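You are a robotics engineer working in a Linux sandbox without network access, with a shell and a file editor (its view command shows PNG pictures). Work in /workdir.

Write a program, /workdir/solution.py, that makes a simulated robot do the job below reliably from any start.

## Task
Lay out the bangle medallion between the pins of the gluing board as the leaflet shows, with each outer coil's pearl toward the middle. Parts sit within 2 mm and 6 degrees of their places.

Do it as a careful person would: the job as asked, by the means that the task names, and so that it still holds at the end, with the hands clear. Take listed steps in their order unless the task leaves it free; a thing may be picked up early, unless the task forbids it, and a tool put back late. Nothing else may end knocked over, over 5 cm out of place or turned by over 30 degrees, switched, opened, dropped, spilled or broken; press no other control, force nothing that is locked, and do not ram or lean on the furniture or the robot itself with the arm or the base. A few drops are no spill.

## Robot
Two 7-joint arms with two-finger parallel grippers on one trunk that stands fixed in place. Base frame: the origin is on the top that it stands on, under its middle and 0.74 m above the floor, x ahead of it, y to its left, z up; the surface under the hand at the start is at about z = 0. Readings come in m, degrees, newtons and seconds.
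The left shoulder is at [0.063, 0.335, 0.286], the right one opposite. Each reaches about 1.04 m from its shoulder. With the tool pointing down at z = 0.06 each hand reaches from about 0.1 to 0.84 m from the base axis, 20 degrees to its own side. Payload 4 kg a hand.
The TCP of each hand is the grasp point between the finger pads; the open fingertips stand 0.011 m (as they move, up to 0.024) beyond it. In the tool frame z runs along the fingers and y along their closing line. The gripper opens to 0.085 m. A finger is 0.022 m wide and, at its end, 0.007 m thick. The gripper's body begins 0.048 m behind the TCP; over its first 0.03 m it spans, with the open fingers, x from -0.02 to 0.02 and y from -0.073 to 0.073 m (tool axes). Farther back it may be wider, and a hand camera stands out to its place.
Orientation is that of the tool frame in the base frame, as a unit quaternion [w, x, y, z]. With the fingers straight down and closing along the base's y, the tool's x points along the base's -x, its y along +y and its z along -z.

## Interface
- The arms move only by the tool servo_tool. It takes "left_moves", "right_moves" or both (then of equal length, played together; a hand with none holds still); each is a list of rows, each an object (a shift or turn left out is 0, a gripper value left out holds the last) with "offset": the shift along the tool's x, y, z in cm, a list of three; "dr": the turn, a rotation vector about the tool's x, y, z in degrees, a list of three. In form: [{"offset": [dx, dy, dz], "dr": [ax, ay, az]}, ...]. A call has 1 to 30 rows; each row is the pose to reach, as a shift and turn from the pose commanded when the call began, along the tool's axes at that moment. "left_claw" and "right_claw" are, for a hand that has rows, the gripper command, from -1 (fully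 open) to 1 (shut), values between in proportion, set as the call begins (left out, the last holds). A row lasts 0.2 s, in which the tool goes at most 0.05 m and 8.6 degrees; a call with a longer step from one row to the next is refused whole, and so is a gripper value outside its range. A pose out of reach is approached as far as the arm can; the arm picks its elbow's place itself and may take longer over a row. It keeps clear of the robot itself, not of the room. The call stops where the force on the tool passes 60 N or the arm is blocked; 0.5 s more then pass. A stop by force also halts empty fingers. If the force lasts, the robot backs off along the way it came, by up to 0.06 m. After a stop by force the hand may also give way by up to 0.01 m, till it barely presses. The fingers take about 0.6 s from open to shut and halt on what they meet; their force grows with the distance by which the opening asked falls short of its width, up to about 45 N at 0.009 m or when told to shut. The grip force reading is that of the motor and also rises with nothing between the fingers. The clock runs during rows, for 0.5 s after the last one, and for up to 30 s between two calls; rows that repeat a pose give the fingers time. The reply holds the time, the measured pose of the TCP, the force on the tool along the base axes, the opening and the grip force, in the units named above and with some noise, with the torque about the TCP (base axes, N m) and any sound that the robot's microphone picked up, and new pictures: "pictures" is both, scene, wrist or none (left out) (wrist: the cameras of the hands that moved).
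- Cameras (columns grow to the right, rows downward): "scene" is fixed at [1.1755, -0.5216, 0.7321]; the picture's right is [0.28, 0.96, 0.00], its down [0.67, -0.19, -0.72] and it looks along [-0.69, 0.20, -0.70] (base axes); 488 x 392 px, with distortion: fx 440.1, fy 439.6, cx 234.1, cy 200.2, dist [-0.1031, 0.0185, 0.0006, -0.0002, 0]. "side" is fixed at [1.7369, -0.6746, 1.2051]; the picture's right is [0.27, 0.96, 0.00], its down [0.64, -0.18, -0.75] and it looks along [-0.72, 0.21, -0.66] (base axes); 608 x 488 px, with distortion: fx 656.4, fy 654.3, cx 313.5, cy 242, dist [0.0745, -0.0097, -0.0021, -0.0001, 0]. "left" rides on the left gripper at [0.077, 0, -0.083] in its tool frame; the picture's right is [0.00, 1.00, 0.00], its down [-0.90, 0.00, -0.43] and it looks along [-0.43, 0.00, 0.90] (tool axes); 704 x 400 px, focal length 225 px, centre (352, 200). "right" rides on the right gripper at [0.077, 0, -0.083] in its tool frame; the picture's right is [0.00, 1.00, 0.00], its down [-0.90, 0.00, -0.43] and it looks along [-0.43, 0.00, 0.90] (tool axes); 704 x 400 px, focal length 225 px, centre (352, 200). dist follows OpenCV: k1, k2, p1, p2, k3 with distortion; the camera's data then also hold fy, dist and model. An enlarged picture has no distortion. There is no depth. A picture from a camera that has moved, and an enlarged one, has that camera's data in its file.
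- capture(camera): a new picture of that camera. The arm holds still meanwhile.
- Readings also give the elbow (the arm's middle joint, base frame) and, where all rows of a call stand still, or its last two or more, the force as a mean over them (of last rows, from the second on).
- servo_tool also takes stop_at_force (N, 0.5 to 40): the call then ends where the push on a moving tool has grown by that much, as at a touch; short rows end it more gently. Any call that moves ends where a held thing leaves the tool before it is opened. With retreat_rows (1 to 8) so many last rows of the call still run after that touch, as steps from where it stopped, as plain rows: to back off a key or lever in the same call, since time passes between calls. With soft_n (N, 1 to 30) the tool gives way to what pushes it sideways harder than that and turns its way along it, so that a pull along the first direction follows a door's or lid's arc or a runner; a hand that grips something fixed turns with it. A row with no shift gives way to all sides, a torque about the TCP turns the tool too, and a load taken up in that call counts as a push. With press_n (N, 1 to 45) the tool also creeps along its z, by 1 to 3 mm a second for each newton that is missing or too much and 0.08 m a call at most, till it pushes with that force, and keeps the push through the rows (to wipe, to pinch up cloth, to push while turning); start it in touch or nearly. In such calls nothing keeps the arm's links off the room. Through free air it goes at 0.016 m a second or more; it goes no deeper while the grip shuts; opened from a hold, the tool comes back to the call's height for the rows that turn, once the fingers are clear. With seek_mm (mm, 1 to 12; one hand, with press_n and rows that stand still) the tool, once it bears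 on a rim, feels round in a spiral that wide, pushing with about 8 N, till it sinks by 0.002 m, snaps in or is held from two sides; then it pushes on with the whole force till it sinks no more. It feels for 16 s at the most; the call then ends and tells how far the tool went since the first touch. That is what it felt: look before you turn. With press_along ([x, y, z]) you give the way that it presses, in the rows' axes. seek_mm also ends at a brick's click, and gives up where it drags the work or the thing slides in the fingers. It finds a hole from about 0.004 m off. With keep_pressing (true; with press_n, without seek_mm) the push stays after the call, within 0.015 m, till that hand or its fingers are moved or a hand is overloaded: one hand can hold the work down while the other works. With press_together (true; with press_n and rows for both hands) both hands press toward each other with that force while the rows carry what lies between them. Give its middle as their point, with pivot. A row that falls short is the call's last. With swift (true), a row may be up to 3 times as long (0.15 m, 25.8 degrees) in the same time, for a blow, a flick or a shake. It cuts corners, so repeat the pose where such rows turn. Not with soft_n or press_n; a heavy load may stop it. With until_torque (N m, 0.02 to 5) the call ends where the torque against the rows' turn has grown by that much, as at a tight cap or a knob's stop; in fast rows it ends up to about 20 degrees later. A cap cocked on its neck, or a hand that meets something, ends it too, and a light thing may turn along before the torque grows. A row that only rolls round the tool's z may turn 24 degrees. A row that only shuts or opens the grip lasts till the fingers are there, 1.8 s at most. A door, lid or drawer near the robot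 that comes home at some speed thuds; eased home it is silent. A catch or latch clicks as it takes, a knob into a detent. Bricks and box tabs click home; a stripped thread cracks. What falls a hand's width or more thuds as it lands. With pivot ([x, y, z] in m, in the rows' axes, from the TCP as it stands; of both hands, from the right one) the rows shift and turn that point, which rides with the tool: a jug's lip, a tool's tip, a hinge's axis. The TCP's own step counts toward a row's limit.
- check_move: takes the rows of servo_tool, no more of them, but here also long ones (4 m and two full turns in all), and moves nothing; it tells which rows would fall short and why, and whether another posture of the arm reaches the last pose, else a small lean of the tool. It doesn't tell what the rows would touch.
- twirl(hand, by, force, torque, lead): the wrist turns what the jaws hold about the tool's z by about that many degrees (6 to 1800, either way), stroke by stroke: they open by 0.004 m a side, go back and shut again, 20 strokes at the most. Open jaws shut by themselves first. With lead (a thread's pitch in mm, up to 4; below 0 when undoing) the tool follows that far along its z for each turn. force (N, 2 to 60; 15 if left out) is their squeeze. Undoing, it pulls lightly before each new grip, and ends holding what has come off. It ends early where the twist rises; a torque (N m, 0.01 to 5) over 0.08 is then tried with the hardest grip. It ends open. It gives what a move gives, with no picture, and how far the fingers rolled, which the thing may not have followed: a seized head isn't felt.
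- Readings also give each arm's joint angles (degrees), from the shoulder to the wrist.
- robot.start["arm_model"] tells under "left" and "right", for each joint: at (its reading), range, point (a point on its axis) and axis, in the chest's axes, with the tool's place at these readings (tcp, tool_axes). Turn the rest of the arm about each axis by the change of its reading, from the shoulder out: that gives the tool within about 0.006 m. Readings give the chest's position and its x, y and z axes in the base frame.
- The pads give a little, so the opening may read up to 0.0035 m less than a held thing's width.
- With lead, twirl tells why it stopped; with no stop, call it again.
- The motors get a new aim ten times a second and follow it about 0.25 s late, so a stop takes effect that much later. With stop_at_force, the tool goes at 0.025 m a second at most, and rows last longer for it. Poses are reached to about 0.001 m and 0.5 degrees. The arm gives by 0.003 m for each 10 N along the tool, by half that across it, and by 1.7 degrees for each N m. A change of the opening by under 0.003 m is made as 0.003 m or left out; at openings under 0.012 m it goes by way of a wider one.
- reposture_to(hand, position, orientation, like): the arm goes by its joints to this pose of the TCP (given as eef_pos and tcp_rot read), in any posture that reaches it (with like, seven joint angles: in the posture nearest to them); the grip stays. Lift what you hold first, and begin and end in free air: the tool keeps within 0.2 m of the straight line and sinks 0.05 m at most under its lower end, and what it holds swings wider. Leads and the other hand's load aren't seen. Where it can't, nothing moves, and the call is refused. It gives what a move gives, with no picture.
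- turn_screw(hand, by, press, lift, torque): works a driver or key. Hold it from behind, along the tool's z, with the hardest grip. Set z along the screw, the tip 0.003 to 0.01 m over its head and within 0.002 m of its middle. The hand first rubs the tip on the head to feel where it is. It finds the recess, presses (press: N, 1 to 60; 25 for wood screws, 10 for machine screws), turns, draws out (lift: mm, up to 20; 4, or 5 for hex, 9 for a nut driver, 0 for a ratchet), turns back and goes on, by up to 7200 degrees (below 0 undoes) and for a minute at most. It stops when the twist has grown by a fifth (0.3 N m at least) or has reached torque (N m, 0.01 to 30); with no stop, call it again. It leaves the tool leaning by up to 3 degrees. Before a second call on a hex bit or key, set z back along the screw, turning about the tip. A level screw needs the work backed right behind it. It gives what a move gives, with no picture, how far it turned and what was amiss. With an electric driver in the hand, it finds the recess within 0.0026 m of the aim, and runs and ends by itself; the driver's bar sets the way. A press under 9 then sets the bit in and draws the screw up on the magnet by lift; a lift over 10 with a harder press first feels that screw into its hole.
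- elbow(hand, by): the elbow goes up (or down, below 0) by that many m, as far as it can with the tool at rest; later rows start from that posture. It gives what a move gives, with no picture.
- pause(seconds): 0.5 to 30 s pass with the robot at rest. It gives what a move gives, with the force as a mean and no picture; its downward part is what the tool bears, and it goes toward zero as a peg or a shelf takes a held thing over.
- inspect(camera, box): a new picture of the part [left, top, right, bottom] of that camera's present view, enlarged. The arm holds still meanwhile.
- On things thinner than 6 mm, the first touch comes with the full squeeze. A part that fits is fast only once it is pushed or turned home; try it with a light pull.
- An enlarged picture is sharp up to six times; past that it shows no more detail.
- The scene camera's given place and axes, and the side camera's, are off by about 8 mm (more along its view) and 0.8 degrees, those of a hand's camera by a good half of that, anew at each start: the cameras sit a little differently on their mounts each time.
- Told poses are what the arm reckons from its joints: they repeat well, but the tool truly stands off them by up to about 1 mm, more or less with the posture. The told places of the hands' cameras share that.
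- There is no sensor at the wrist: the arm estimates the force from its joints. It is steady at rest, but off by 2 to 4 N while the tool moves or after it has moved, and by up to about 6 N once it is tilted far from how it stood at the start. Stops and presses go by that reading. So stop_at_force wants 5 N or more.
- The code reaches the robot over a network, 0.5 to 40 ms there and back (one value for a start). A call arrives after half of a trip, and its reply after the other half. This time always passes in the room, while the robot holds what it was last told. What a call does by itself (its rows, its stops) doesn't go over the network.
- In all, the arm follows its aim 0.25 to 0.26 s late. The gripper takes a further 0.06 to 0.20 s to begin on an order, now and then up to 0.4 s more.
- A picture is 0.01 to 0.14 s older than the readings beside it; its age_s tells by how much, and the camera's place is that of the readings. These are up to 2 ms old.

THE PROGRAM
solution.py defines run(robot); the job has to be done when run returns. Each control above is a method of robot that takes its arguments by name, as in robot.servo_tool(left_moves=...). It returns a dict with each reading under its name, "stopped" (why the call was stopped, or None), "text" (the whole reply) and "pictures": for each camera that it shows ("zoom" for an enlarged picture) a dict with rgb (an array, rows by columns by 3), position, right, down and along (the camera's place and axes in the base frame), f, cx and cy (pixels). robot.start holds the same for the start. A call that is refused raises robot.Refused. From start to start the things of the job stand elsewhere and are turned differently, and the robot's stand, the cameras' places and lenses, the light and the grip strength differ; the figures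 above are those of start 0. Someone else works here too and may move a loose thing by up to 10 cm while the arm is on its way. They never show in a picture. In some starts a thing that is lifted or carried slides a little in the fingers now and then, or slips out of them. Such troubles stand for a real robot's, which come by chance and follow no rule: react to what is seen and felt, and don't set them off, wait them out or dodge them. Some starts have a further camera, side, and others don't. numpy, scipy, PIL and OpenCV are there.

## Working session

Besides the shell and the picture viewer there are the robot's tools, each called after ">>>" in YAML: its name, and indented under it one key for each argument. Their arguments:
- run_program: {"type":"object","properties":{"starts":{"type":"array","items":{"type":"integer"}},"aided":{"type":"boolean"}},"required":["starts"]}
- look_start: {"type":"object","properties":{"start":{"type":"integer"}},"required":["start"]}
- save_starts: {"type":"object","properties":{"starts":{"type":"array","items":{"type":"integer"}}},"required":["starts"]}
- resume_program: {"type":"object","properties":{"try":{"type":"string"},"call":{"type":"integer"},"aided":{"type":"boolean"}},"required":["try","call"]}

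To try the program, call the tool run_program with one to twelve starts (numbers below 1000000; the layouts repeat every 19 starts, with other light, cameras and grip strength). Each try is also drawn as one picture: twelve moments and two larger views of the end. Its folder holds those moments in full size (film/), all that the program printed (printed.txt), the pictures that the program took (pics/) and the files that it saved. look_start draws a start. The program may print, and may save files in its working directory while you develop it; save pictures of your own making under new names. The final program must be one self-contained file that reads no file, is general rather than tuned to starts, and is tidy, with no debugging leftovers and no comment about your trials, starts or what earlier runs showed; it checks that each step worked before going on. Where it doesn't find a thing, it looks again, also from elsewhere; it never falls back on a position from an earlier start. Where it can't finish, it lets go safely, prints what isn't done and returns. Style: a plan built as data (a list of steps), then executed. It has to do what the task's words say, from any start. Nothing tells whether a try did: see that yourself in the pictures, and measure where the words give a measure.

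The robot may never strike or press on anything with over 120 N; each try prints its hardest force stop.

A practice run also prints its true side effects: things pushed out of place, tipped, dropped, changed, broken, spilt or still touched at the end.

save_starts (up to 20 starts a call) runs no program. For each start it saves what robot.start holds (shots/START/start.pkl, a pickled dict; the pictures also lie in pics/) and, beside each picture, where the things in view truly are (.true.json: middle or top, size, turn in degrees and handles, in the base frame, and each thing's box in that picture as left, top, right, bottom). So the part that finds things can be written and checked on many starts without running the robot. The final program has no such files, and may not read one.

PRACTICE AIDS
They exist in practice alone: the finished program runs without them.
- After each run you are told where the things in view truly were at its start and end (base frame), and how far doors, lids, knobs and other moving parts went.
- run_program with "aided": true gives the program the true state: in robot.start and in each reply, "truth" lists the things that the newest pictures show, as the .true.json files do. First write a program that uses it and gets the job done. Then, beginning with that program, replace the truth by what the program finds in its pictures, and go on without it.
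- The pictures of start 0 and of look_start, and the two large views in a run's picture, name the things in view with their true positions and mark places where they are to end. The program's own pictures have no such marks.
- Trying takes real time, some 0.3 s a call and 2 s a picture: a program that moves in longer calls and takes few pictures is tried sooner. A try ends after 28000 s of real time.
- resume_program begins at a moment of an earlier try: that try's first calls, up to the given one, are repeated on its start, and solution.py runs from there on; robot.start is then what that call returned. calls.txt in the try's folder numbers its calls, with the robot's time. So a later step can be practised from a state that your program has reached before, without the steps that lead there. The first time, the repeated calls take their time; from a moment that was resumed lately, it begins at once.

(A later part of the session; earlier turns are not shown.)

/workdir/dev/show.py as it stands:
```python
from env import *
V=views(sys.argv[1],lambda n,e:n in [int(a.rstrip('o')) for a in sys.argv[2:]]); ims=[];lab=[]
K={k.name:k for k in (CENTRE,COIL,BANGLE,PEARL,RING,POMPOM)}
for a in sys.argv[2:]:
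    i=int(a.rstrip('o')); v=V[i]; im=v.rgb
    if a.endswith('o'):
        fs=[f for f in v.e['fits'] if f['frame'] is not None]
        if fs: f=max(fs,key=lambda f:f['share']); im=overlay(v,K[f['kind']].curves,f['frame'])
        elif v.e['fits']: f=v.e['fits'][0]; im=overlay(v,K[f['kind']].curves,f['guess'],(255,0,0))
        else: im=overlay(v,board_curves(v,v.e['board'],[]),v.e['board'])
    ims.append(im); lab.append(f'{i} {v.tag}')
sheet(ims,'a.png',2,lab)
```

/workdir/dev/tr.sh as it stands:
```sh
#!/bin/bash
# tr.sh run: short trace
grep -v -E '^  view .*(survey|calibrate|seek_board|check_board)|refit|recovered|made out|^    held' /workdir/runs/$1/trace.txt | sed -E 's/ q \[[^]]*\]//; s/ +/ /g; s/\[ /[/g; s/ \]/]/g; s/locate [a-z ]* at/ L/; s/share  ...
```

>>> run_program:
  starts: [10,3,0,21,23,26,30,31,32,34,35,36]
  aided: true

```text
start 10: the program ran to its end; ended at 571 s after 521 calls; force stops 0; side effects: none; picture: runs/018_start10/film.png
truly, at the start (base frame, m): pink centre piece middle [0.558, -0.229, 0.006], turned -35.0 degrees; pearl coil middle [0.692, -0.42, 0.005], turned -40.0 degrees; pearl coil middle [0.729, -0.579, 0.005], turned -172.0 degrees; pearl coil middle [0.659, -0.467, 0.005], turned -168.0 degrees; pearl coil middle [0.623, -0.519, 0.005], turned -18.0 degrees; pearl coil middle [0.556, -0.554, 0.005], turned 67.0 degrees; pearl coil middle [0.609, -0.603, 0.005], turned -81.0 degrees; pearl coil middle [0.527, -0.612, 0.005], turned 138.0 degrees; pearl coil middle [0.563, -0.663, 0.005], turned -21.0 degrees; thin bangle middle [0.419, -0.197, 0.018], turned 136.0 degrees; thin bangle middle [0.351, -0.268, 0.018], turned 136.0 degrees; thin bangle middle [0.283, -0.338, 0.018], turned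 136.0 degrees; hanging ring middle [0.233, -0.26, 0.004], turned 72.0 degrees; tight pompom middle [0.332, -0.439, 0.017], turned 86.0 degrees; medallion leaflet middle [0.244, -0.645, 0.133], turned 121.0 degrees; gluing board middle [0.497, -0.451, 0.016], turned 135.0 degrees
truly, at the end (base frame, m): pink centre piece middle [0.496, -0.451, 0.024], turned -64.0 degrees; pearl coil middle [0.531, -0.416, 0.023], turned 42.0 degrees; pearl coil middle [0.448, -0.45, 0.023], turned -179.0 degrees; pearl coil middle [0.545, -0.451, 0.023], turned 0.0 degrees; pearl coil middle [0.531, -0.486, 0.023], turned -44.0 degrees; pearl coil middle [0.462, -0.486, 0.023], turned -134.0 degrees; pearl coil middle [0.496, -0.402, 0.023], turned 91.0 degrees; pearl coil middle [0.496, -0.501, 0.023], turned -91.0 degrees; pearl coil middle [0.462, -0.416, 0.023], turned 135.0 degrees; thin bangle middle [0.496, -0.45, 0.027], turned 92.0 degrees; thin bangle middle [0.497, -0.451, 0.021], turned 105.0 degrees; thin bangle middle [0.497, -0.452, 0.024], turned 99.0 degrees; loose pearl middle [0.496, -0.451, 0.024], turned 91.0 degrees; hanging ring middle [0.433, -0.514, 0.022], turned 43.0 degrees; tight pompom middle [0.557, -0.389, 0.035], turned 93.0 degrees; gluing board middle [0.497, -0.451, 0.016], turned 135.0 degrees
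centre piece: the fingers closed on nothing.
bangle 2: it doesn't lie on its seat yet.
bangle 2: it doesn't lie on its seat yet.
hanging ring: it doesn't lie on its seat yet.
The medallion is laid out.
real 538 s, 182 pictures

start 3: the program ran to its end; ended at 536 s after 511 calls; force stops 0; side effects: none; picture: runs/018_start3/film.png
truly, at the start (base frame, m): pink centre piece middle [0.46, -0.265, 0.006], turned 142.0 degrees; pearl coil middle [0.683, -0.399, 0.005], turned -58.0 degrees; pearl coil middle [0.717, -0.478, 0.005], turned -163.0 degrees; pearl coil middle [0.608, -0.501, 0.005], turned -153.0 degrees; pearl coil middle [0.652, -0.467, 0.005], turned -60.0 degrees; pearl coil middle [0.571, -0.574, 0.005], turned 91.0 degrees; pearl coil middle [0.683, -0.597, 0.005], turned -111.0 degrees; pearl coil middle [0.528, -0.621, 0.005], turned 153.0 degrees; pearl coil middle [0.658, -0.653, 0.005], turned 32.0 degrees; thin bangle middle [0.384, -0.176, 0.018], turned 135.0 degrees; thin bangle middle [0.315, -0.245, 0.018], turned 135.0 degrees; thin bangle middle [0.246, -0.315, 0.018], turned 135.0 degrees; loose pearl middle [0.414, -0.347, 0.017], turned 132.0 degrees; hanging ring middle [0.341, -0.418, 0.004], turned 139.0 degrees; tight pompom middle [0.581, -0.293, 0.017], turned -172.0 degrees; medallion leaflet middle [0.291, -0.598, 0.133], turned 133.0 degrees
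truly, at the end (base frame, m): pink centre piece middle [0.497, -0.451, 0.024], turned 120.0 degrees; pearl coil middle [0.545, -0.451, 0.024], turned 2.0 degrees; pearl coil middle [0.531, -0.417, 0.024], turned 45.0 degrees; pearl coil middle [0.496, -0.499, 0.023], turned -89.0 degrees; pearl coil middle [0.531, -0.485, 0.023], turned -43.0 degrees; pearl coil middle [0.462, -0.486, 0.023], turned -137.0 degrees; pearl coil middle [0.462, -0.416, 0.023], turned 134.0 degrees; pearl coil middle [0.498, -0.401, 0.023], turned 89.0 degrees; pearl coil middle [0.448, -0.45, 0.023], turned -180.0 degrees; thin bangle middle [0.496, -0.45, 0.027], turned 99.0 degrees; thin bangle middle [0.496, -0.451, 0.021], turned 105.0 degrees; thin bangle middle [0.497, -0.451, 0.024], turned 143.0 degrees; loose pearl middle [0.495, -0.45, 0.024], turned 117.0 degrees; hanging ring middle [0.434, -0.514, 0.022], turned 130.0 degrees; tight pompom middle [0.557, -0.389, 0.035], turned 173.0 degrees; gluing board middle [0.497, -0.451, 0.016], turned 135.0 degrees
pearl: it doesn't lie on its seat yet.
pearl: the fingers can't get at it.
pearl: the fingers can't get at it.
The medallion is laid out.
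real 488 s, 173 pictures

start 0: the program ran to its end; ended at 491 s after 494 calls; force stops 0; side effects: none; picture: runs/018_start0/film.png
truly, at the start (base frame, m): pink centre piece middle [0.549, -0.249, 0.006], turned -138.0 degrees; pearl coil middle [0.688, -0.446, 0.005], turned -61.0 degrees; pearl coil middle [0.734, -0.522, 0.005], turned 164.0 degrees; pearl coil middle [0.627, -0.505, 0.005], turned -112.0 degrees; pearl coil middle [0.675, -0.569, 0.005], turned -42.0 degrees; pearl coil middle [0.57, -0.546, 0.005], turned 76.0 degrees; pearl coil middle [0.6, -0.595, 0.005], turned -76.0 degrees; pearl coil middle [0.532, -0.61, 0.005], turned 139.0 degrees; pearl coil middle [0.667, -0.643, 0.005], turned 58.0 degrees; thin bangle middle [0.416, -0.162, 0.018], turned 138.0 degrees; thin bangle middle [0.35, -0.234, 0.018], turned 138.0 degrees; thin bangle middle [0.284, -0.306, 0.018], turned 138.0 degrees; loose pearl middle [0.464, -0.319, 0.017], turned 162.0 degrees; hanging ring middle [0.372, -0.367, 0.004], turned 129.0 degrees; tight pompom middle [0.156, -0.417, 0.017], turned -93.0 degrees; medallion leaflet middle [0.32, -0.633, 0.133], turned 134.0 degrees
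truly, at the end (base frame, m): pink centre piece middle [0.496, -0.451, 0.024], turned -160.0 degrees; pearl coil middle [0.546, -0.452, 0.023], turned 0.0 degrees; pearl coil middle [0.462, -0.416, 0.023], turned 136.0 degrees; pearl coil middle [0.531, -0.486, 0.023], turned -43.0 degrees; pearl coil middle [0.496, -0.402, 0.023], turned 93.0 degrees; pearl coil middle [0.462, -0.486, 0.023], turned -137.0 degrees; pearl coil middle [0.531, -0.416, 0.023], turned 45.0 degrees; pearl coil middle [0.495, -0.5, 0.023], turned -88.0 degrees; pearl coil middle [0.447, -0.451, 0.023], turned 180.0 degrees; thin bangle middle [0.496, -0.453, 0.027], turned 99.0 degrees; thin bangle middle [0.496, -0.452, 0.024], turned 100.0 degrees; thin bangle middle [0.496, -0.45, 0.021], turned 116.0 degrees; loose pearl middle [0.497, -0.452, 0.024], turned 147.0 degrees; hanging ring middle [0.433, -0.514, 0.022], turned 106.0 degrees; tight pompom middle [0.558, -0.39, 0.035], turned -42.0 degrees; gluing board middle [0.496, -0.451, 0.016], turned 135.0 degrees
coil 4: it doesn't lie on its seat yet.
bangle 1: it doesn't lie on its seat yet.
bangle 3: it doesn't lie on its seat yet.
bangle 3: it doesn't lie on its seat yet.
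bangle 3: it doesn't lie on its seat yet.
The medallion is laid out.
real 480 s, 171 pictures

start 21: the program ran to its end; ended at 541 s after 467 calls; force stops 0; side effects: none; picture: runs/018_start21/film.png
truly, at the start (base frame, m): pink centre piece middle [0.563, -0.248, 0.006], turned -111.0 degrees; pearl coil middle [0.675, -0.386, 0.005], turned -74.0 degrees; pearl coil middle [0.7, -0.515, 0.005], turned 136.0 degrees; pearl coil middle [0.656, -0.462, 0.005], turned -155.0 degrees; pearl coil middle [0.687, -0.573, 0.005], turned -49.0 degrees; pearl coil middle [0.589, -0.551, 0.005], turned 69.0 degrees; pearl coil middle [0.637, -0.639, 0.005], turned -81.0 degrees; pearl coil middle [0.488, -0.639, 0.005], turned 132.0 degrees; pearl coil middle [0.53, -0.664, 0.005], turned 39.0 degrees; thin bangle middle [0.37, -0.241, 0.018], turned 133.0 degrees; thin bangle middle [0.299, -0.308, 0.018], turned 133.0 degrees; thin bangle middle [0.227, -0.375, 0.018], turned 133.0 degrees; loose pearl middle [0.475, -0.284, 0.017], turned 138.0 degrees; hanging ring middle [0.401, -0.363, 0.004], turned 168.0 degrees; tight pompom middle [0.314, -0.538, 0.017], turned 159.0 degrees; gluing board middle [0.497, -0.451, 0.016], turned 135.0 degrees
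truly, at the end (base frame, m): pink centre piece middle [0.496, -0.451, 0.024], turned -133.0 degrees; pearl coil middle [0.545, -0.452, 0.023], turned 0.0 degrees; pearl coil middle [0.532, -0.417, 0.023], turned 46.0 degrees; pearl coil middle [0.531, -0.486, 0.023], turned -47.0 degrees; pearl coil middle [0.497, -0.402, 0.023], turned 92.0 degrees; pearl coil middle [0.462, -0.485, 0.023], turned -136.0 degrees; pearl coil middle [0.448, -0.451, 0.024], turned -180.0 degrees; pearl coil middle [0.496, -0.5, 0.023], turned -90.0 degrees; pearl coil middle [0.462, -0.416, 0.023], turned 135.0 degrees; thin bangle middle [0.497, -0.451, 0.024], turned 103.0 degrees; thin bangle middle [0.497, -0.451, 0.021], turned 108.0 degrees; thin bangle middle [0.497, -0.45, 0.027], turned 125.0 degrees; loose pearl middle [0.498, -0.451, 0.024], turned 115.0 degrees; hanging ring middle [0.435, -0.514, 0.022], turned 160.0 degrees; tight pompom middle [0.557, -0.392, 0.035], turned -171.0 degrees; gluing board middle [0.497, -0.451, 0.016], turned 135.0 degrees
bangle 1: it doesn't lie on its seat yet.
bangle 2: it doesn't lie on its seat yet.
The medallion is laid out.
real 485 s, 161 pictures

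start 23: the program ran to its end; ended at 548 s after 532 calls; force stops 0; side effects: none; picture: runs/018_start23/film.png
truly, at the start (base frame, m): pink centre piece middle [0.493, -0.253, 0.006], turned -163.0 degrees; pearl coil middle [0.659, -0.469, 0.005], turned -72.0 degrees; pearl coil middle [0.737, -0.492, 0.005], turned 161.0 degrees; pearl coil middle [0.629, -0.515, 0.005], turned -152.0 degrees; pearl coil middle [0.694, -0.565, 0.005], turned -23.0 degrees; pearl coil middle [0.548, -0.567, 0.005], turned 67.0 degrees; pearl coil middle [0.607, -0.606, 0.005], turned -108.0 degrees; pearl coil middle [0.492, -0.629, 0.005], turned 36.0 degrees; pearl coil middle [0.642, -0.668, 0.005], turned 57.0 degrees; thin bangle middle [0.389, -0.163, 0.018], turned 135.0 degrees; thin bangle middle [0.32, -0.232, 0.018], turned 135.0 degrees; thin bangle middle [0.251, -0.302, 0.018], turned 135.0 degrees; loose pearl middle [0.403, -0.307, 0.017], turned 128.0 degrees; hanging ring middle [0.346, -0.383, 0.004], turned -23.0 degrees; tight pompom middle [0.251, -0.431, 0.017], turned 74.0 degrees; medallion leaflet middle [0.27, -0.652, 0.133], turned 135.0 degrees
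truly, at the end (base frame, m): pink centre piece middle [0.497, -0.451, 0.024], turned 174.0 degrees; pearl coil middle [0.545, -0.451, 0.023], turned 2.0 degrees; pearl coil middle [0.462, -0.416, 0.023], turned 134.0 degrees; pearl coil middle [0.531, -0.485, 0.023], turned -42.0 degrees; pearl coil middle [0.497, -0.402, 0.023], turned 90.0 degrees; pearl coil middle [0.461, -0.486, 0.023], turned -135.0 degrees; pearl coil middle [0.531, -0.417, 0.023], turned 44.0 degrees; pearl coil middle [0.497, -0.5, 0.023], turned -87.0 degrees; pearl coil middle [0.447, -0.451, 0.023], turned 180.0 degrees; thin bangle middle [0.497, -0.451, 0.028], turned 90.0 degrees; thin bangle middle [0.496, -0.451, 0.021], turned 97.0 degrees; thin bangle middle [0.496, -0.451, 0.024], turned 119.0 degrees; loose pearl middle [0.496, -0.451, 0.024], turned 105.0 degrees; hanging ring middle [0.434, -0.514, 0.022], turned -23.0 degrees; tight pompom middle [0.556, -0.39, 0.035], turned 89.0 degrees; gluing board middle [0.496, -0.451, 0.016], turned 135.0 degrees
coil 5: the arm stopped short (stopped in row 5 (right hand): the held thing left the tool; the commanded pose is now the measured one).
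coil 6: the arm stopped short (stopped in row 5 (right hand): the held thing left the tool; the commanded pose is now the measured one).
coil 6: the arm stopped short (stopped in row 5 (right hand): the held thing left the tool; the commanded pose is now the measured one).
The medallion is laid out.
real 539 s, 196 pictures

start 26: the program ran to its end; ended at 420 s after 423 calls; force stops 0; side effects: none; picture: runs/018_start26/film.png
truly, at the start (base frame, m): pink centre piece middle [0.459, -0.291, 0.006], turned 149.0 degrees; pearl coil middle [0.667, -0.444, 0.005], turned -54.0 degrees; pearl coil middle [0.718, -0.42, 0.005], turned -177.0 degrees; pearl coil middle [0.635, -0.511, 0.005], turned -137.0 degrees; pearl coil middle [0.728, -0.494, 0.005], turned -45.0 degrees; pearl coil middle [0.568, -0.549, 0.005], turned 61.0 degrees; pearl coil middle [0.687, -0.597, 0.005], turned -105.0 degrees; pearl coil middle [0.496, -0.652, 0.005], turned 157.0 degrees; pearl coil middle [0.525, -0.601, 0.005], turned 18.0 degrees; thin bangle middle [0.393, -0.192, 0.018], turned 130.0 degrees; thin bangle middle [0.318, -0.255, 0.018], turned 130.0 degrees; thin bangle middle [0.243, -0.317, 0.018], turned 130.0 degrees; loose pearl middle [0.366, -0.381, 0.017], turned 134.0 degrees; hanging ring middle [0.629, -0.321, 0.004], turned -93.0 degrees; tight pompom middle [0.294, -0.406, 0.017], turned -44.0 degrees; gluing board middle [0.497, -0.451, 0.016], turned 135.0 degrees
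truly, at the end (base frame, m): pink centre piece middle [0.496, -0.451, 0.024], turned 124.0 degrees; pearl coil middle [0.545, -0.451, 0.023], turned 2.0 degrees; pearl coil middle [0.531, -0.417, 0.023], turned 47.0 degrees; pearl coil middle [0.531, -0.486, 0.023], turned -42.0 degrees; pearl coil middle [0.497, -0.402, 0.023], turned 92.0 degrees; pearl coil middle [0.462, -0.486, 0.023], turned -137.0 degrees; pearl coil middle [0.447, -0.451, 0.023], turned 179.0 degrees; pearl coil middle [0.462, -0.416, 0.023], turned 133.0 degrees; pearl coil middle [0.497, -0.5, 0.023], turned -87.0 degrees; thin bangle middle [0.497, -0.451, 0.024], turned 91.0 degrees; thin bangle middle [0.497, -0.451, 0.021], turned 108.0 degrees; thin bangle middle [0.497, -0.451, 0.027], turned 122.0 degrees; loose pearl middle [0.497, -0.451, 0.024], turned 126.0 degrees; hanging ring middle [0.434, -0.514, 0.022], turned -109.0 degrees; tight pompom middle [0.558, -0.39, 0.035], turned -39.0 degrees; gluing board middle [0.497, -0.451, 0.016], turned 135.0 degrees
bangle 1: it doesn't lie on its seat yet.
pompom: it doesn't lie on its seat yet.
The medallion is laid out.
real 421 s, 141 pictures

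start 30: the program ran to its end; ended at 461 s after 489 calls; force stops 0; side effects: none; picture: runs/018_start30/film.png
truly, at the start (base frame, m): pink centre piece middle [0.527, -0.203, 0.006], turned 21.0 degrees; pearl coil middle [0.656, -0.368, 0.005], turned -49.0 degrees; pearl coil middle [0.729, -0.577, 0.005], turned 153.0 degrees; pearl coil middle [0.61, -0.5, 0.005], turned -151.0 degrees; pearl coil middle [0.667, -0.471, 0.005], turned -59.0 degrees; pearl coil middle [0.559, -0.562, 0.005], turned 82.0 degrees; pearl coil middle [0.635, -0.59, 0.005], turned -71.0 degrees; pearl coil middle [0.522, -0.622, 0.005], turned 154.0 degrees; pearl coil middle [0.56, -0.666, 0.005], turned 21.0 degrees; thin bangle middle [0.395, -0.19, 0.018], turned 138.0 degrees; thin bangle middle [0.33, -0.263, 0.018], turned 138.0 degrees; thin bangle middle [0.264, -0.336, 0.018], turned 138.0 degrees; loose pearl middle [0.405, -0.292, 0.017], turned 162.0 degrees; hanging ring middle [0.368, -0.37, 0.004], turned 143.0 degrees; tight pompom middle [0.326, -0.426, 0.017], turned -29.0 degrees; medallion leaflet middle [0.307, -0.685, 0.133], turned 149.0 degrees
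truly, at the end (base frame, m): pink centre piece middle [0.496, -0.451, 0.024], turned -10.0 degrees; pearl coil middle [0.545, -0.451, 0.023], turned 2.0 degrees; pearl coil middle [0.447, -0.451, 0.023], turned 180.0 degrees; pearl coil middle [0.497, -0.5, 0.023], turned -90.0 degrees; pearl coil middle [0.531, -0.485, 0.023], turned -45.0 degrees; pearl coil middle [0.461, -0.485, 0.023], turned -136.0 degrees; pearl coil middle [0.53, -0.416, 0.023], turned 46.0 degrees; pearl coil middle [0.496, -0.402, 0.023], turned 90.0 degrees; pearl coil middle [0.462, -0.416, 0.023], turned 139.0 degrees; thin bangle middle [0.496, -0.451, 0.027], turned 101.0 degrees; thin bangle middle [0.496, -0.451, 0.021], turned 116.0 degrees; thin bangle middle [0.496, -0.45, 0.024], turned 122.0 degrees; loose pearl middle [0.496, -0.451, 0.024], turned 140.0 degrees; hanging ring middle [0.433, -0.514, 0.022], turned 121.0 degrees; tight pompom middle [0.557, -0.391, 0.035], turned -14.0 degrees; gluing board middle [0.496, -0.451, 0.016], turned 135.0 degrees
coil 2: it doesn't lie on its seat yet.
coil 7: it doesn't lie on its seat yet.
bangle 1: it doesn't lie on its seat yet.
bangle 2: it doesn't lie on its seat yet.
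The medallion is laid out.
real 457 s, 176 pictures

start 31: the program ran to its end; ended at 400 s after 408 calls; force stops 0; side effects: none; picture: runs/018_start31/film.png
truly, at the start (base frame, m): pink centre piece middle [0.517, -0.244, 0.006], turned 138.0 degrees; pearl coil middle [0.686, -0.435, 0.005], turned -24.0 degrees; pearl coil middle [0.731, -0.476, 0.005], turned 153.0 degrees; pearl coil middle [0.605, -0.516, 0.005], turned -144.0 degrees; pearl coil middle [0.699, -0.522, 0.005], turned 1.0 degrees; pearl coil middle [0.559, -0.551, 0.005], turned 72.0 degrees; pearl coil middle [0.615, -0.61, 0.005], turned -106.0 degrees; pearl coil middle [0.45, -0.641, 0.005], turned 172.0 degrees; pearl coil middle [0.56, -0.703, 0.005], turned 141.0 degrees; thin bangle middle [0.395, -0.183, 0.018], turned 132.0 degrees; thin bangle middle [0.322, -0.249, 0.018], turned 132.0 degrees; thin bangle middle [0.25, -0.315, 0.018], turned 132.0 degrees; loose pearl middle [0.46, -0.31, 0.017], turned 111.0 degrees; hanging ring middle [0.384, -0.328, 0.004], turned 38.0 degrees; tight pompom middle [0.335, -0.531, 0.017], turned 115.0 degrees; gluing board middle [0.496, -0.451, 0.016], turned 135.0 degrees
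truly, at the end (base frame, m): pink centre piece middle [0.497, -0.451, 0.024], turned 116.0 degrees; pearl coil middle [0.545, -0.451, 0.023], turned 1.0 degrees; pearl coil middle [0.462, -0.417, 0.023], turned 134.0 degrees; pearl coil middle [0.496, -0.5, 0.023], turned -90.0 degrees; pearl coil middle [0.531, -0.417, 0.023], turned 45.0 degrees; pearl coil middle [0.461, -0.486, 0.023], turned -136.0 degrees; pearl coil middle [0.531, -0.486, 0.023], turned -45.0 degrees; pearl coil middle [0.497, -0.403, 0.024], turned 92.0 degrees; pearl coil middle [0.447, -0.451, 0.023], turned 178.0 degrees; thin bangle middle [0.496, -0.451, 0.027], turned 102.0 degrees; thin bangle middle [0.497, -0.452, 0.021], turned 101.0 degrees; thin bangle middle [0.496, -0.451, 0.024], turned 80.0 degrees; loose pearl middle [0.496, -0.451, 0.024], turned 96.0 degrees; hanging ring middle [0.433, -0.514, 0.022], turned 8.0 degrees; tight pompom middle [0.556, -0.39, 0.035], turned 145.0 degrees; gluing board middle [0.496, -0.451, 0.016], turned 135.0 degrees
coil 5: it doesn't lie on its seat yet.
The medallion is laid out.
real 411 s, 137 pictures

start 32: the program ran to its end; ended at 466 s after 466 calls; force stops 0; side effects: none; picture: runs/018_start32/film.png
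truly, at the start (base frame, m): pink centre piece middle [0.437, -0.265, 0.006], turned -53.0 degrees; pearl coil middle [0.701, -0.419, 0.005], turned -41.0 degrees; pearl coil middle [0.756, -0.53, 0.005], turned 163.0 degrees; pearl coil middle [0.67, -0.485, 0.005], turned -152.0 degrees; pearl coil middle [0.625, -0.516, 0.005], turned -37.0 degrees; pearl coil middle [0.562, -0.559, 0.005], turned 61.0 degrees; pearl coil middle [0.67, -0.582, 0.005], turned -88.0 degrees; pearl coil middle [0.614, -0.618, 0.005], turned 123.0 degrees; pearl coil middle [0.525, -0.664, 0.005], turned 21.0 degrees; thin bangle middle [0.375, -0.196, 0.018], turned 133.0 degrees; thin bangle middle [0.303, -0.263, 0.018], turned 133.0 degrees; thin bangle middle [0.232, -0.33, 0.018], turned 133.0 degrees; loose pearl middle [0.387, -0.344, 0.017], turned 141.0 degrees; hanging ring middle [0.611, -0.303, 0.004], turned 98.0 degrees; tight pompom middle [0.268, -0.422, 0.017], turned 110.0 degrees; gluing board middle [0.496, -0.451, 0.016], turned 135.0 degrees
truly, at the end (base frame, m): pink centre piece middle [0.497, -0.451, 0.024], turned -77.0 degrees; pearl coil middle [0.545, -0.452, 0.023], turned 2.0 degrees; pearl coil middle [0.448, -0.45, 0.023], turned 180.0 degrees; pearl coil middle [0.531, -0.485, 0.023], turned -44.0 degrees; pearl coil middle [0.497, -0.501, 0.023], turned -88.0 degrees; pearl coil middle [0.462, -0.486, 0.023], turned -136.0 degrees; pearl coil middle [0.531, -0.416, 0.023], turned 46.0 degrees; pearl coil middle [0.497, -0.402, 0.023], turned 93.0 degrees; pearl coil middle [0.461, -0.416, 0.023], turned 137.0 degrees; thin bangle middle [0.496, -0.452, 0.024], turned 94.0 degrees; thin bangle middle [0.497, -0.451, 0.021], turned 101.0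 degrees; thin bangle middle [0.496, -0.451, 0.027], turned 81.0 degrees; loose pearl middle [0.497, -0.451, 0.024], turned 126.0 degrees; hanging ring middle [0.433, -0.515, 0.022], turned 30.0 degrees; tight pompom middle [0.557, -0.392, 0.035], turned 141.0 degrees; gluing board middle [0.496, -0.451, 0.016], turned 135.0 degrees
coil 2: it doesn't lie on its seat yet.
coil 4: it is no longer where it was.
coil 4: it doesn't lie on its seat yet.
coil 6: it doesn't lie on its seat yet.
The medallion is laid out.
real 499 s, 176 pictures

start 34: the program ran to its end; ended at 541 s after 542 calls; force stops 0; side effects: none; picture: runs/018_start34/film.png
truly, at the start (base frame, m): pink centre piece middle [0.473, -0.239, 0.006], turned 173.0 degrees; pearl coil middle [0.662, -0.471, 0.005], turned -61.0 degrees; pearl coil middle [0.741, -0.49, 0.005], turned -166.0 degrees; pearl coil middle [0.626, -0.512, 0.005], turned -122.0 degrees; pearl coil middle [0.717, -0.55, 0.005], turned 6.0 degrees; pearl coil middle [0.574, -0.549, 0.005], turned 84.0 degrees; pearl coil middle [0.646, -0.595, 0.005], turned -110.0 degrees; pearl coil middle [0.526, -0.593, 0.005], turned 118.0 degrees; pearl coil middle [0.588, -0.689, 0.005], turned 28.0 degrees; thin bangle middle [0.373, -0.186, 0.018], turned 138.0 degrees; thin bangle middle [0.307, -0.259, 0.018], turned 138.0 degrees; thin bangle middle [0.241, -0.332, 0.018], turned 138.0 degrees; loose pearl middle [0.417, -0.342, 0.017], turned 131.0 degrees; hanging ring middle [0.31, -0.396, 0.004], turned 135.0 degrees; tight pompom middle [0.219, -0.45, 0.017], turned -161.0 degrees; medallion leaflet middle [0.325, -0.711, 0.133], turned 131.0 degrees
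truly, at the end (base frame, m): pink centre piece middle [0.496, -0.451, 0.024], turned 151.0 degrees; pearl coil middle [0.544, -0.452, 0.024], turned 1.0 degrees; pearl coil middle [0.495, -0.402, 0.023], turned 88.0 degrees; pearl coil middle [0.529, -0.487, 0.023], turned -44.0 degrees; pearl coil middle [0.461, -0.417, 0.023], turned 136.0 degrees; pearl coil middle [0.495, -0.5, 0.023], turned -88.0 degrees; pearl coil middle [0.53, -0.417, 0.023], turned 43.0 degrees; pearl coil middle [0.46, -0.486, 0.023], turned -132.0 degrees; pearl coil middle [0.446, -0.452, 0.023], turned 180.0 degrees; thin bangle middle [0.496, -0.452, 0.027], turned 101.0 degrees; thin bangle middle [0.495, -0.452, 0.021], turned 100.0 degrees; thin bangle middle [0.495, -0.452, 0.024], turned 145.0 degrees; loose pearl middle [0.495, -0.452, 0.024], turned 116.0 degrees; hanging ring middle [0.432, -0.514, 0.022], turned 127.0 degrees; tight pompom middle [0.557, -0.391, 0.035], turned -115.0 degrees; gluing board middle [0.495, -0.451, 0.016], turned 135.0 degrees
coil 1: it isn't to be seen in the fingers.
coil 1: the arm stopped short (stopped in row 1 (right hand): the held thing left the tool; the commanded pose is now the measured one).
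coil 3: it doesn't lie on its seat yet.
coil 3: it doesn't lie on its seat yet.
coil 6: it doesn't lie on its seat yet.
bangle 1: it doesn't lie on its seat yet.
The medallion is laid out.
real 497 s, 171 pictures

start 35: the program ran to its end; ended at 499 s after 513 calls; force stops 0; side effects: none; picture: runs/018_start35/film.png
truly, at the start (base frame, m): pink centre piece middle [0.507, -0.239, 0.006], turned 144.0 degrees; pearl coil middle [0.7, -0.413, 0.005], turned -72.0 degrees; pearl coil middle [0.74, -0.483, 0.005], turned 176.0 degrees; pearl coil middle [0.63, -0.503, 0.005], turned -142.0 degrees; pearl coil middle [0.685, -0.55, 0.005], turned -27.0 degrees; pearl coil middle [0.584, -0.557, 0.005], turned 48.0 degrees; pearl coil middle [0.636, -0.604, 0.005], turned -100.0 degrees; pearl coil middle [0.497, -0.633, 0.005], turned 159.0 degrees; pearl coil middle [0.56, -0.615, 0.005], turned 21.0 degrees; thin bangle middle [0.385, -0.196, 0.018], turned 131.0 degrees; thin bangle middle [0.311, -0.261, 0.018], turned 131.0 degrees; thin bangle middle [0.238, -0.326, 0.018], turned 131.0 degrees; loose pearl middle [0.375, -0.298, 0.017], turned 136.0 degrees; hanging ring middle [0.401, -0.358, 0.004], turned -160.0 degrees; tight pompom middle [0.422, -0.267, 0.017], turned 41.0 degrees; gluing board middle [0.497, -0.451, 0.016], turned 135.0 degrees
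truly, at the end (base frame, m): pink centre piece middle [0.496, -0.45, 0.024], turned 122.0 degrees; pearl coil middle [0.545, -0.451, 0.023], turned 2.0 degrees; pearl coil middle [0.447, -0.451, 0.023], turned 178.0 degrees; pearl coil middle [0.531, -0.485, 0.023], turned -44.0 degrees; pearl coil middle [0.531, -0.416, 0.023], turned 45.0 degrees; pearl coil middle [0.461, -0.485, 0.023], turned -136.0 degrees; pearl coil middle [0.463, -0.415, 0.024], turned 137.0 degrees; pearl coil middle [0.497, -0.402, 0.023], turned 92.0 degrees; pearl coil middle [0.497, -0.5, 0.023], turned -90.0 degrees; thin bangle middle [0.496, -0.451, 0.024], turned 92.0 degrees; thin bangle middle [0.497, -0.45, 0.021], turned 101.0 degrees; thin bangle middle [0.496, -0.45, 0.027], turned 134.0 degrees; loose pearl middle [0.497, -0.45, 0.024], turned 113.0 degrees; hanging ring middle [0.434, -0.514, 0.022], turned 177.0 degrees; tight pompom middle [0.557, -0.39, 0.035], turned 65.0 degrees; gluing board middle [0.497, -0.451, 0.016], turned 135.0 degrees
coil 2: the arm stopped short (stopped in row 6 (right hand): the held thing left the tool; the commanded pose is now the measured one).
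bangle 1: it doesn't lie on its seat yet.
bangle 2: it doesn't lie on its seat yet.
pompom: the arm stopped short (stopped in row 5 (right hand): the held thing left the tool; the commanded pose is now the measured one).
The medallion is laid out.
real 491 s, 184 pictures

start 36: the program ran to its end; ended at 520 s after 468 calls; force stops 0; side effects: none; picture: runs/018_start36/film.png
truly, at the start (base frame, m): pink centre piece middle [0.574, -0.249, 0.006], turned -141.0 degrees; pearl coil middle [0.695, -0.411, 0.005], turned -20.0 degrees; pearl coil middle [0.749, -0.526, 0.005], turned 146.0 degrees; pearl coil middle [0.621, -0.532, 0.005], turned -139.0 degrees; pearl coil middle [0.687, -0.514, 0.005], turned -20.0 degrees; pearl coil middle [0.561, -0.56, 0.005], turned 70.0 degrees; pearl coil middle [0.506, -0.665, 0.005], turned -100.0 degrees; pearl coil middle [0.525, -0.597, 0.005], turned 147.0 degrees; pearl coil middle [0.648, -0.58, 0.005], turned 46.0 degrees; thin bangle middle [0.417, -0.195, 0.018], turned 134.0 degrees; thin bangle middle [0.346, -0.262, 0.018], turned 134.0 degrees; thin bangle middle [0.275, -0.33, 0.018], turned 134.0 degrees; loose pearl middle [0.445, -0.253, 0.017], turned 44.0 degrees; hanging ring middle [0.332, -0.167, 0.004], turned -58.0 degrees; tight pompom middle [0.313, -0.426, 0.017], turned 123.0 degrees; medallion leaflet middle [0.341, -0.743, 0.133], turned 128.0 degrees
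truly, at the end (base frame, m): pink centre piece middle [0.497, -0.451, 0.024], turned -162.0 degrees; pearl coil middle [0.531, -0.416, 0.023], turned 44.0 degrees; pearl coil middle [0.448, -0.451, 0.023], turned -178.0 degrees; pearl coil middle [0.496, -0.5, 0.023], turned -91.0 degrees; pearl coil middle [0.545, -0.451, 0.023], turned 0.0 degrees; pearl coil middle [0.497, -0.402, 0.023], turned 86.0 degrees; pearl coil middle [0.462, -0.416, 0.023], turned 133.0 degrees; pearl coil middle [0.462, -0.485, 0.023], turned -138.0 degrees; pearl coil middle [0.531, -0.485, 0.023], turned -46.0 degrees; thin bangle middle [0.497, -0.45, 0.027], turned 97.0 degrees; thin bangle middle [0.497, -0.45, 0.021], turned 103.0 degrees; thin bangle middle [0.496, -0.45, 0.024], turned 111.0 degrees; loose pearl middle [0.445, -0.253, 0.017], turned 44.0 degrees; hanging ring middle [0.332, -0.167, 0.004], turned -58.0 degrees; tight pompom middle [0.313, -0.426, 0.017], turned 123.0 degrees; gluing board middle [0.497, -0.451, 0.016], turned 135.0 degrees
coil 1: it is no longer where it was.
bangle 2: it doesn't lie on its seat yet.
pearl: the fingers can't get at it.
pearl: it is no longer where it was.
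pearl: the fingers can't get at it.
pearl: the arm stopped short (out of reach).
pearl: the arm stopped short (out of reach).
pearl: the arm stopped short (out of reach).
pearl: the arm stopped short (out of reach).
Stopping: the arm stopped short (out of reach).
The hand can't be taken clear: the arm stopped short (out of reach).
Not done, or not seen to be: pearl, hanging ring, pompom.
real 496 s, 147 pictures
```

```bash
cd /workdir; ls runs/018_start36/film | head -30; ls runs/018_start36/pics | head -5; W=190 dev/tr.sh 018_start36 | sed -n '/== pearl/,$p' | head -50; grep -m1 survey runs/018_start36/trace.txt | head -1 | cut -c1-100;  grep  '^survey' runs/018_start36/trace.txt | cut -c1-400
```

```text
00_0s.png
01_21s.png
02_56s.png
03_92s.png
04_124s.png
05_156s.png
06_184s.png
07_228s.png
08_283s.png
09_354s.png
10_438s.png
11_520s.png
000_left.json
000_left.png
000_right.json
000_right.png
000_scene.json
== pearl
 view 121 down c413 t448 p[328.8 -235.5 94.4] h-160 tw180 lean0 F [-0.1 0.1 -1.4] op 84.6/0
  L [387.6 -201.7 12] yaw 0.0 lean 0.0 moved [-4.6 10.4 -0] 0.0 0.35/25 T d[-57.4 51.3] z-0
  L [387.6 -201.7 12] yaw 0.0 lean 0.0 moved [-4.6 10.4 -0] 0.0 0.35/25 T d[-57.4 51.3] z-0
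!! choose_grip the fingers can't get at it
!! pick the fingers can't get at it
 view 122 down c416 t452 p[430.2 -440.2 99.5] h170 tw186 lean0 F [0.8 1 0.2] op 84.6/0
 view 123 down c418 t454 p[328 -235.7 93.6] h-150 tw189 lean0 F [-2 0.2 0.8] op 84.6/0
  L [387.2 -201.2 12] yaw 0.0 lean 0.0 moved [-0.3 0.5 0] 0.0 0.32/23 T d[-57.8 51.8] z-0
  L [390.2 -198.4 12] yaw 0.0 lean 0.0 moved [2.6 3.3 0] 0.0 0.35/25 T d[-54.8 54.6] z0
 grip p[392.4 -196.1 41.6] h-135 tw208 lean15 op 21.8 held [-10.7 0 27.7] cpu 0.3
 view 124 pick c420 t457 p[392.1 -196.2 73.4] h-135 tw208 lean15 F [1 -0.3 -1] op 21.5/0
 locate pearl NONE
!! pick it is no longer where it was
 view 125 down c423 t461 p[430.3 -462.4 99.3] h-170 tw209 lean0 F [-0.6 0.4 0.3] op 85.0/0
survey cpu 3.7 pe(390,-198,12) ha(335,-168,0) po(315,-427,0) leaflet ([422.0, -683.0, 0.0, 0.0, 0.0, 37.0], 8) rests 3
 view 134 down c438 t480 p[345.9 -145.6 93.7] h130 tw97 lean0 F [0.6 -0.1 0.4] op 85.0/0
  L [383 -205.4 12] yaw 0.0 lean 0.0 moved [-7.2 -7 -0] 0.0 0.33/24 T d[-62 47.6] z-0
  L [383 -205.4 12] yaw 0.0 lean 0.0 moved [-7.2 -7 -0] 0.0 0.33/24 T d[-62 47.6] z-0
 grip p[383.8 -204.8 41.8] h-140 tw206 lean20 op 21.8 held [-11.1 0 27.6] cpu 0.4
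 view 135 pick c440 t485 p[383.3 -205.4 75] h-140 tw206 lean20 F [-0.3 -0.9 -0.8] op 21.5/0
  L [378.2 -199.8 12] yaw 0.0 lean 0.0 moved [-4.8 5.6 0] 0.0 0.31/22 T d[-66.8 53.2] z0
 grip p[373.4 -194 40.2] h-50 tw290 lean5 op 21.8 held [-10 -0 27.4] cpu 0.3
 view 136 pick c442 t490 p[372.3 -195 73.3] h-50 tw290 lean5 F [-0.1 0.4 0.2] op 21.5/0
  L [383.7 -200.7 12] yaw 0.0 lean 0.0 moved [5.5 -0.9 0] 0.0 0.32/23 T d[-61.3 52.3] z0
!! choose_grip the fingers can't get at it
!! pick the fingers can't get at it
 view 137 down c445 t494 p[462.8 -510.8 99.7] h-120 tw263 lean0 F [0.7 2 1.6] op 85.0/0
 STOPPED None p[553.8 -432.2 315.9] h126 tw137 lean0 goal p[565.6 -390.2 317] h75 tw81 lean0 wr613 F [-0.5 -1.2 0.3]
!! survey the arm stopped short (out of reach)
 view 142 down c456 t506 p[452.4 -400.1 95.4] h130 tw139 lean0 F [1.6 0.7 -0.4] op 85.0/0
 STOPPED None p[553.9 -431.4 315.1] h126 tw137 lean0 goal p[565.4 -390.2 317] h75 tw81 lean0 wr613 F [0.3 1 -1.4]
!! survey the arm stopped short (out of reach)
 STOPPED None p[552.7 -432.2 321.2] h126 tw137 lean0 goal p[553.9 -431.4 327.1] h126 tw137 lean0 wr613 F [0.5 0.2 -0.2]
!! recover the arm stopped short (out of reach)
 STOPPED None p[550.9 -432.7 327.3] h126 tw137 lean1 goal p[552.7 -432.2 333.2] h126 tw137 lean0 wr616 F [1.1 -0.1 -0.7]
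!! recover the arm stopped short (out of reach)
 STOPPED None p[550.1 -433.8 333.1] h126 tw138 lean1 goal p[550.9 -432.7 339.3] h126 tw137 lean1 wr615 F [1.5 -0.4 -0.5]
!! recover the arm stopped short (out of reach)
 STOPPED None p[548.5 -433.4 338.2] h127 tw138 lean1 goal p[550.1 -433.8 345.1] h126 tw138 lean1 wr618 F [2.1 0.9 -0.3]
!! recover the arm stopped short (out of reach)
  view 6 survey c19 t28 p[ 428.9 -513.4  317. ] h-105 tw281 lean0 wr533 q [-68  26 -63  86  23  82  
survey cpu 11.9 ce(576,-247,0) co(504,-664,0) co(646,-582,0) co(746,-527,0) co(621,-534,0) co(694,-414,0) co(684,-516,0) co(523,-599,0) co(558,-562,0) ba(276,-331,16) ba(347,-263,16) ba(418,-196,16) pe(321,-279,12) ha(334,-168,0) po(316,-427,0) leaflet ([422.0, -683.0, 0.0, 0.0, 0.0, 37.0], 8) rests 3
survey cpu 9.6 co(695,-415,0) co(507,-666,0) co(746,-527,0) co(646,-581,0) co(630,-627,0) co(621,-535,0) co(685,-516,0) co(523,-600,0) ba(276,-331,16) ba(347,-263,16) ba(418,-196,16) pe(392,-212,12) ha(333,-167,0) po(315,-426,0) leaflet ([422.0, -683.0, 0.0, 0.0, 0.0, 37.0], 8) rests 3
survey cpu 3.7 pe(390,-198,12) ha(335,-168,0) po(315,-427,0) leaflet ([422.0, -683.0, 0.0, 0.0, 0.0, 37.0], 8) rests 3
```

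```bash
cd /workdir; grep -E 'view (6|7|8|9|1[0-3]|12[5-9]|13[0-9]|14[0-9]) |STOPPED' runs/018_start36/trace.txt | sed -E 's/ +/ /g; s/F \[.*//' | cut -c1-170 | awk '!s[$5 $6 $7 $8]++' | head -40; cd dev; python show.py 018_start36 7 9 11 13 121o 136o
```

```text
 view 6 survey c19 t28 p[ 428.9 -513.4 317. ] h-105 tw281 lean0 wr533 q [-68 26 -63 86 23 82 80] 
 view 8 survey c22 t29 p[ 525.9 -539. 315.3] h-105 tw279 lean0 wr614 q [-51 38 -55 66 30 90 78] 
 view 10 survey c25 t34 p[ 565.9 -390.4 318.1] h75 tw81 lean0 wr614 q [ -16 29 -16 67 7 85 -104] 
 view 12 survey c28 t36 p[ 467.6 -365.3 317.5] h75 tw79 lean0 wr532 q [ -17 15 -16 88 4 78 -104] 
 view 125 look_down_at c423 t461 p[ 430.3 -462.4 99.3] h-170 tw209 lean0 wr412 q [-52 38 -47 112 38 47 -7] 
 view 126 survey c426 t465 p[ 429. -513.7 316.9] h-105 tw281 lean0 wr533 q [-74 35 -81 86 34 87 68] 
 view 128 survey c429 t467 p[ 524.9 -539.4 316.8] h-105 tw279 lean0 wr612 q [-56 44 -72 66 41 95 70] 
 view 130 survey c432 t472 p[ 564.7 -391.2 316.1] h75 tw81 lean0 wr612 q [ -23 31 -29 67 14 85 -109] 
 view 132 survey c435 t474 p[ 470. -363.2 317. ] h75 tw79 lean0 wr534 q [ -27 17 -30 87 8 78 -108] 
 view 134 look_down_at c438 t480 p[ 345.9 -145.6 93.7] h130 tw97 lean0 wr364 q [ 4 30 -38 122 31 37 -114] 
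 view 135 pick c440 t485 p[ 383.3 -205.4 75. ] h-140 tw206 lean20 wr264 q [-16 30 -38 140 109 10 -83] 
 view 136 pick c442 t490 p[ 372.3 -195. 73.3] h-50 tw290 lean5 wr364 q [ 29 28 13 124 159 -32 -49] 
 view 137 look_down_at c445 t494 p[ 462.8 -510.8 99.7] h-120 tw263 lean0 wr459 q [ 1 37 38 105 151 -48 -69] 
 view 138 survey c448 t497 p[ 428.5 -513.8 317.5] h-105 tw281 lean0 wr533 q [ 7 17 45 89 168 -79 -66] 
 view 140 survey c451 t498 p[ 526.8 -538.3 315.9] h-105 tw278 lean0 wr614 q [ -2 31 41 68 160 -88 -66] 
 STOPPED None p[ 553.8 -432.2 315.9] h126 tw137 lean0 wr607 goal p[ 565.6 -390.2 317. ] h75 tw81 lean0 wr613 q [ 24. 61. 112. 71. 114. -117. -175.] 
 view 142 look_down_at c456 t506 p[ 452.4 -400.1 95.4] h130 tw139 lean0 wr415 q [ 38 72 98 115 110 -90 -152] 
 view 143 survey c459 t511 p[ 429.8 -513.5 315.3] h-105 tw281 lean0 wr533 q [ 25 32 85 90 148 -88 -44] 
 view 145 survey c462 t512 p[ 525.9 -539. 316.1] h-105 tw279 lean0 wr614 q [ 11 42 76 69 140 -96 -50] 
 STOPPED None p[ 553.9 -431.4 315.1] h126 tw137 lean0 wr606 goal p[ 565.4 -390.2 317. ] h75 tw81 lean0 wr613 q [ 24. 61. 112. 71. 113. -117. -176.] 
 STOPPED None p[ 552.7 -432.2 321.2] h126 tw137 lean0 wr609 goal p[ 553.9 -431.4 327.1] h126 tw137 lean0 wr613 q [ 24. 60. 112. 71. 114. -118. -176.] 
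 STOPPED None p[ 550.9 -432.7 327.3] h126 tw137 lean1 wr608 goal p[ 552.7 -432.2 333.2] h126 tw137 lean0 wr616 q [ 24. 60. 112. 71. 114. -118. -175.] 
 STOPPED None p[ 550.1 -433.8 333.1] h126 tw138 lean1 wr611 goal p[ 550.9 -432.7 339.3] h126 tw137 lean1 wr615 q [ 24. 59. 112. 70. 114. -118. -175.] 
 STOPPED None p[ 548.5 -433.4 338.2] h127 tw138 lean1 wr613 goal p[ 550.1 -433.8 345.1] h126 tw138 lean1 wr618 q [ 24. 58. 111. 70. 115. -118. -175.] 
```

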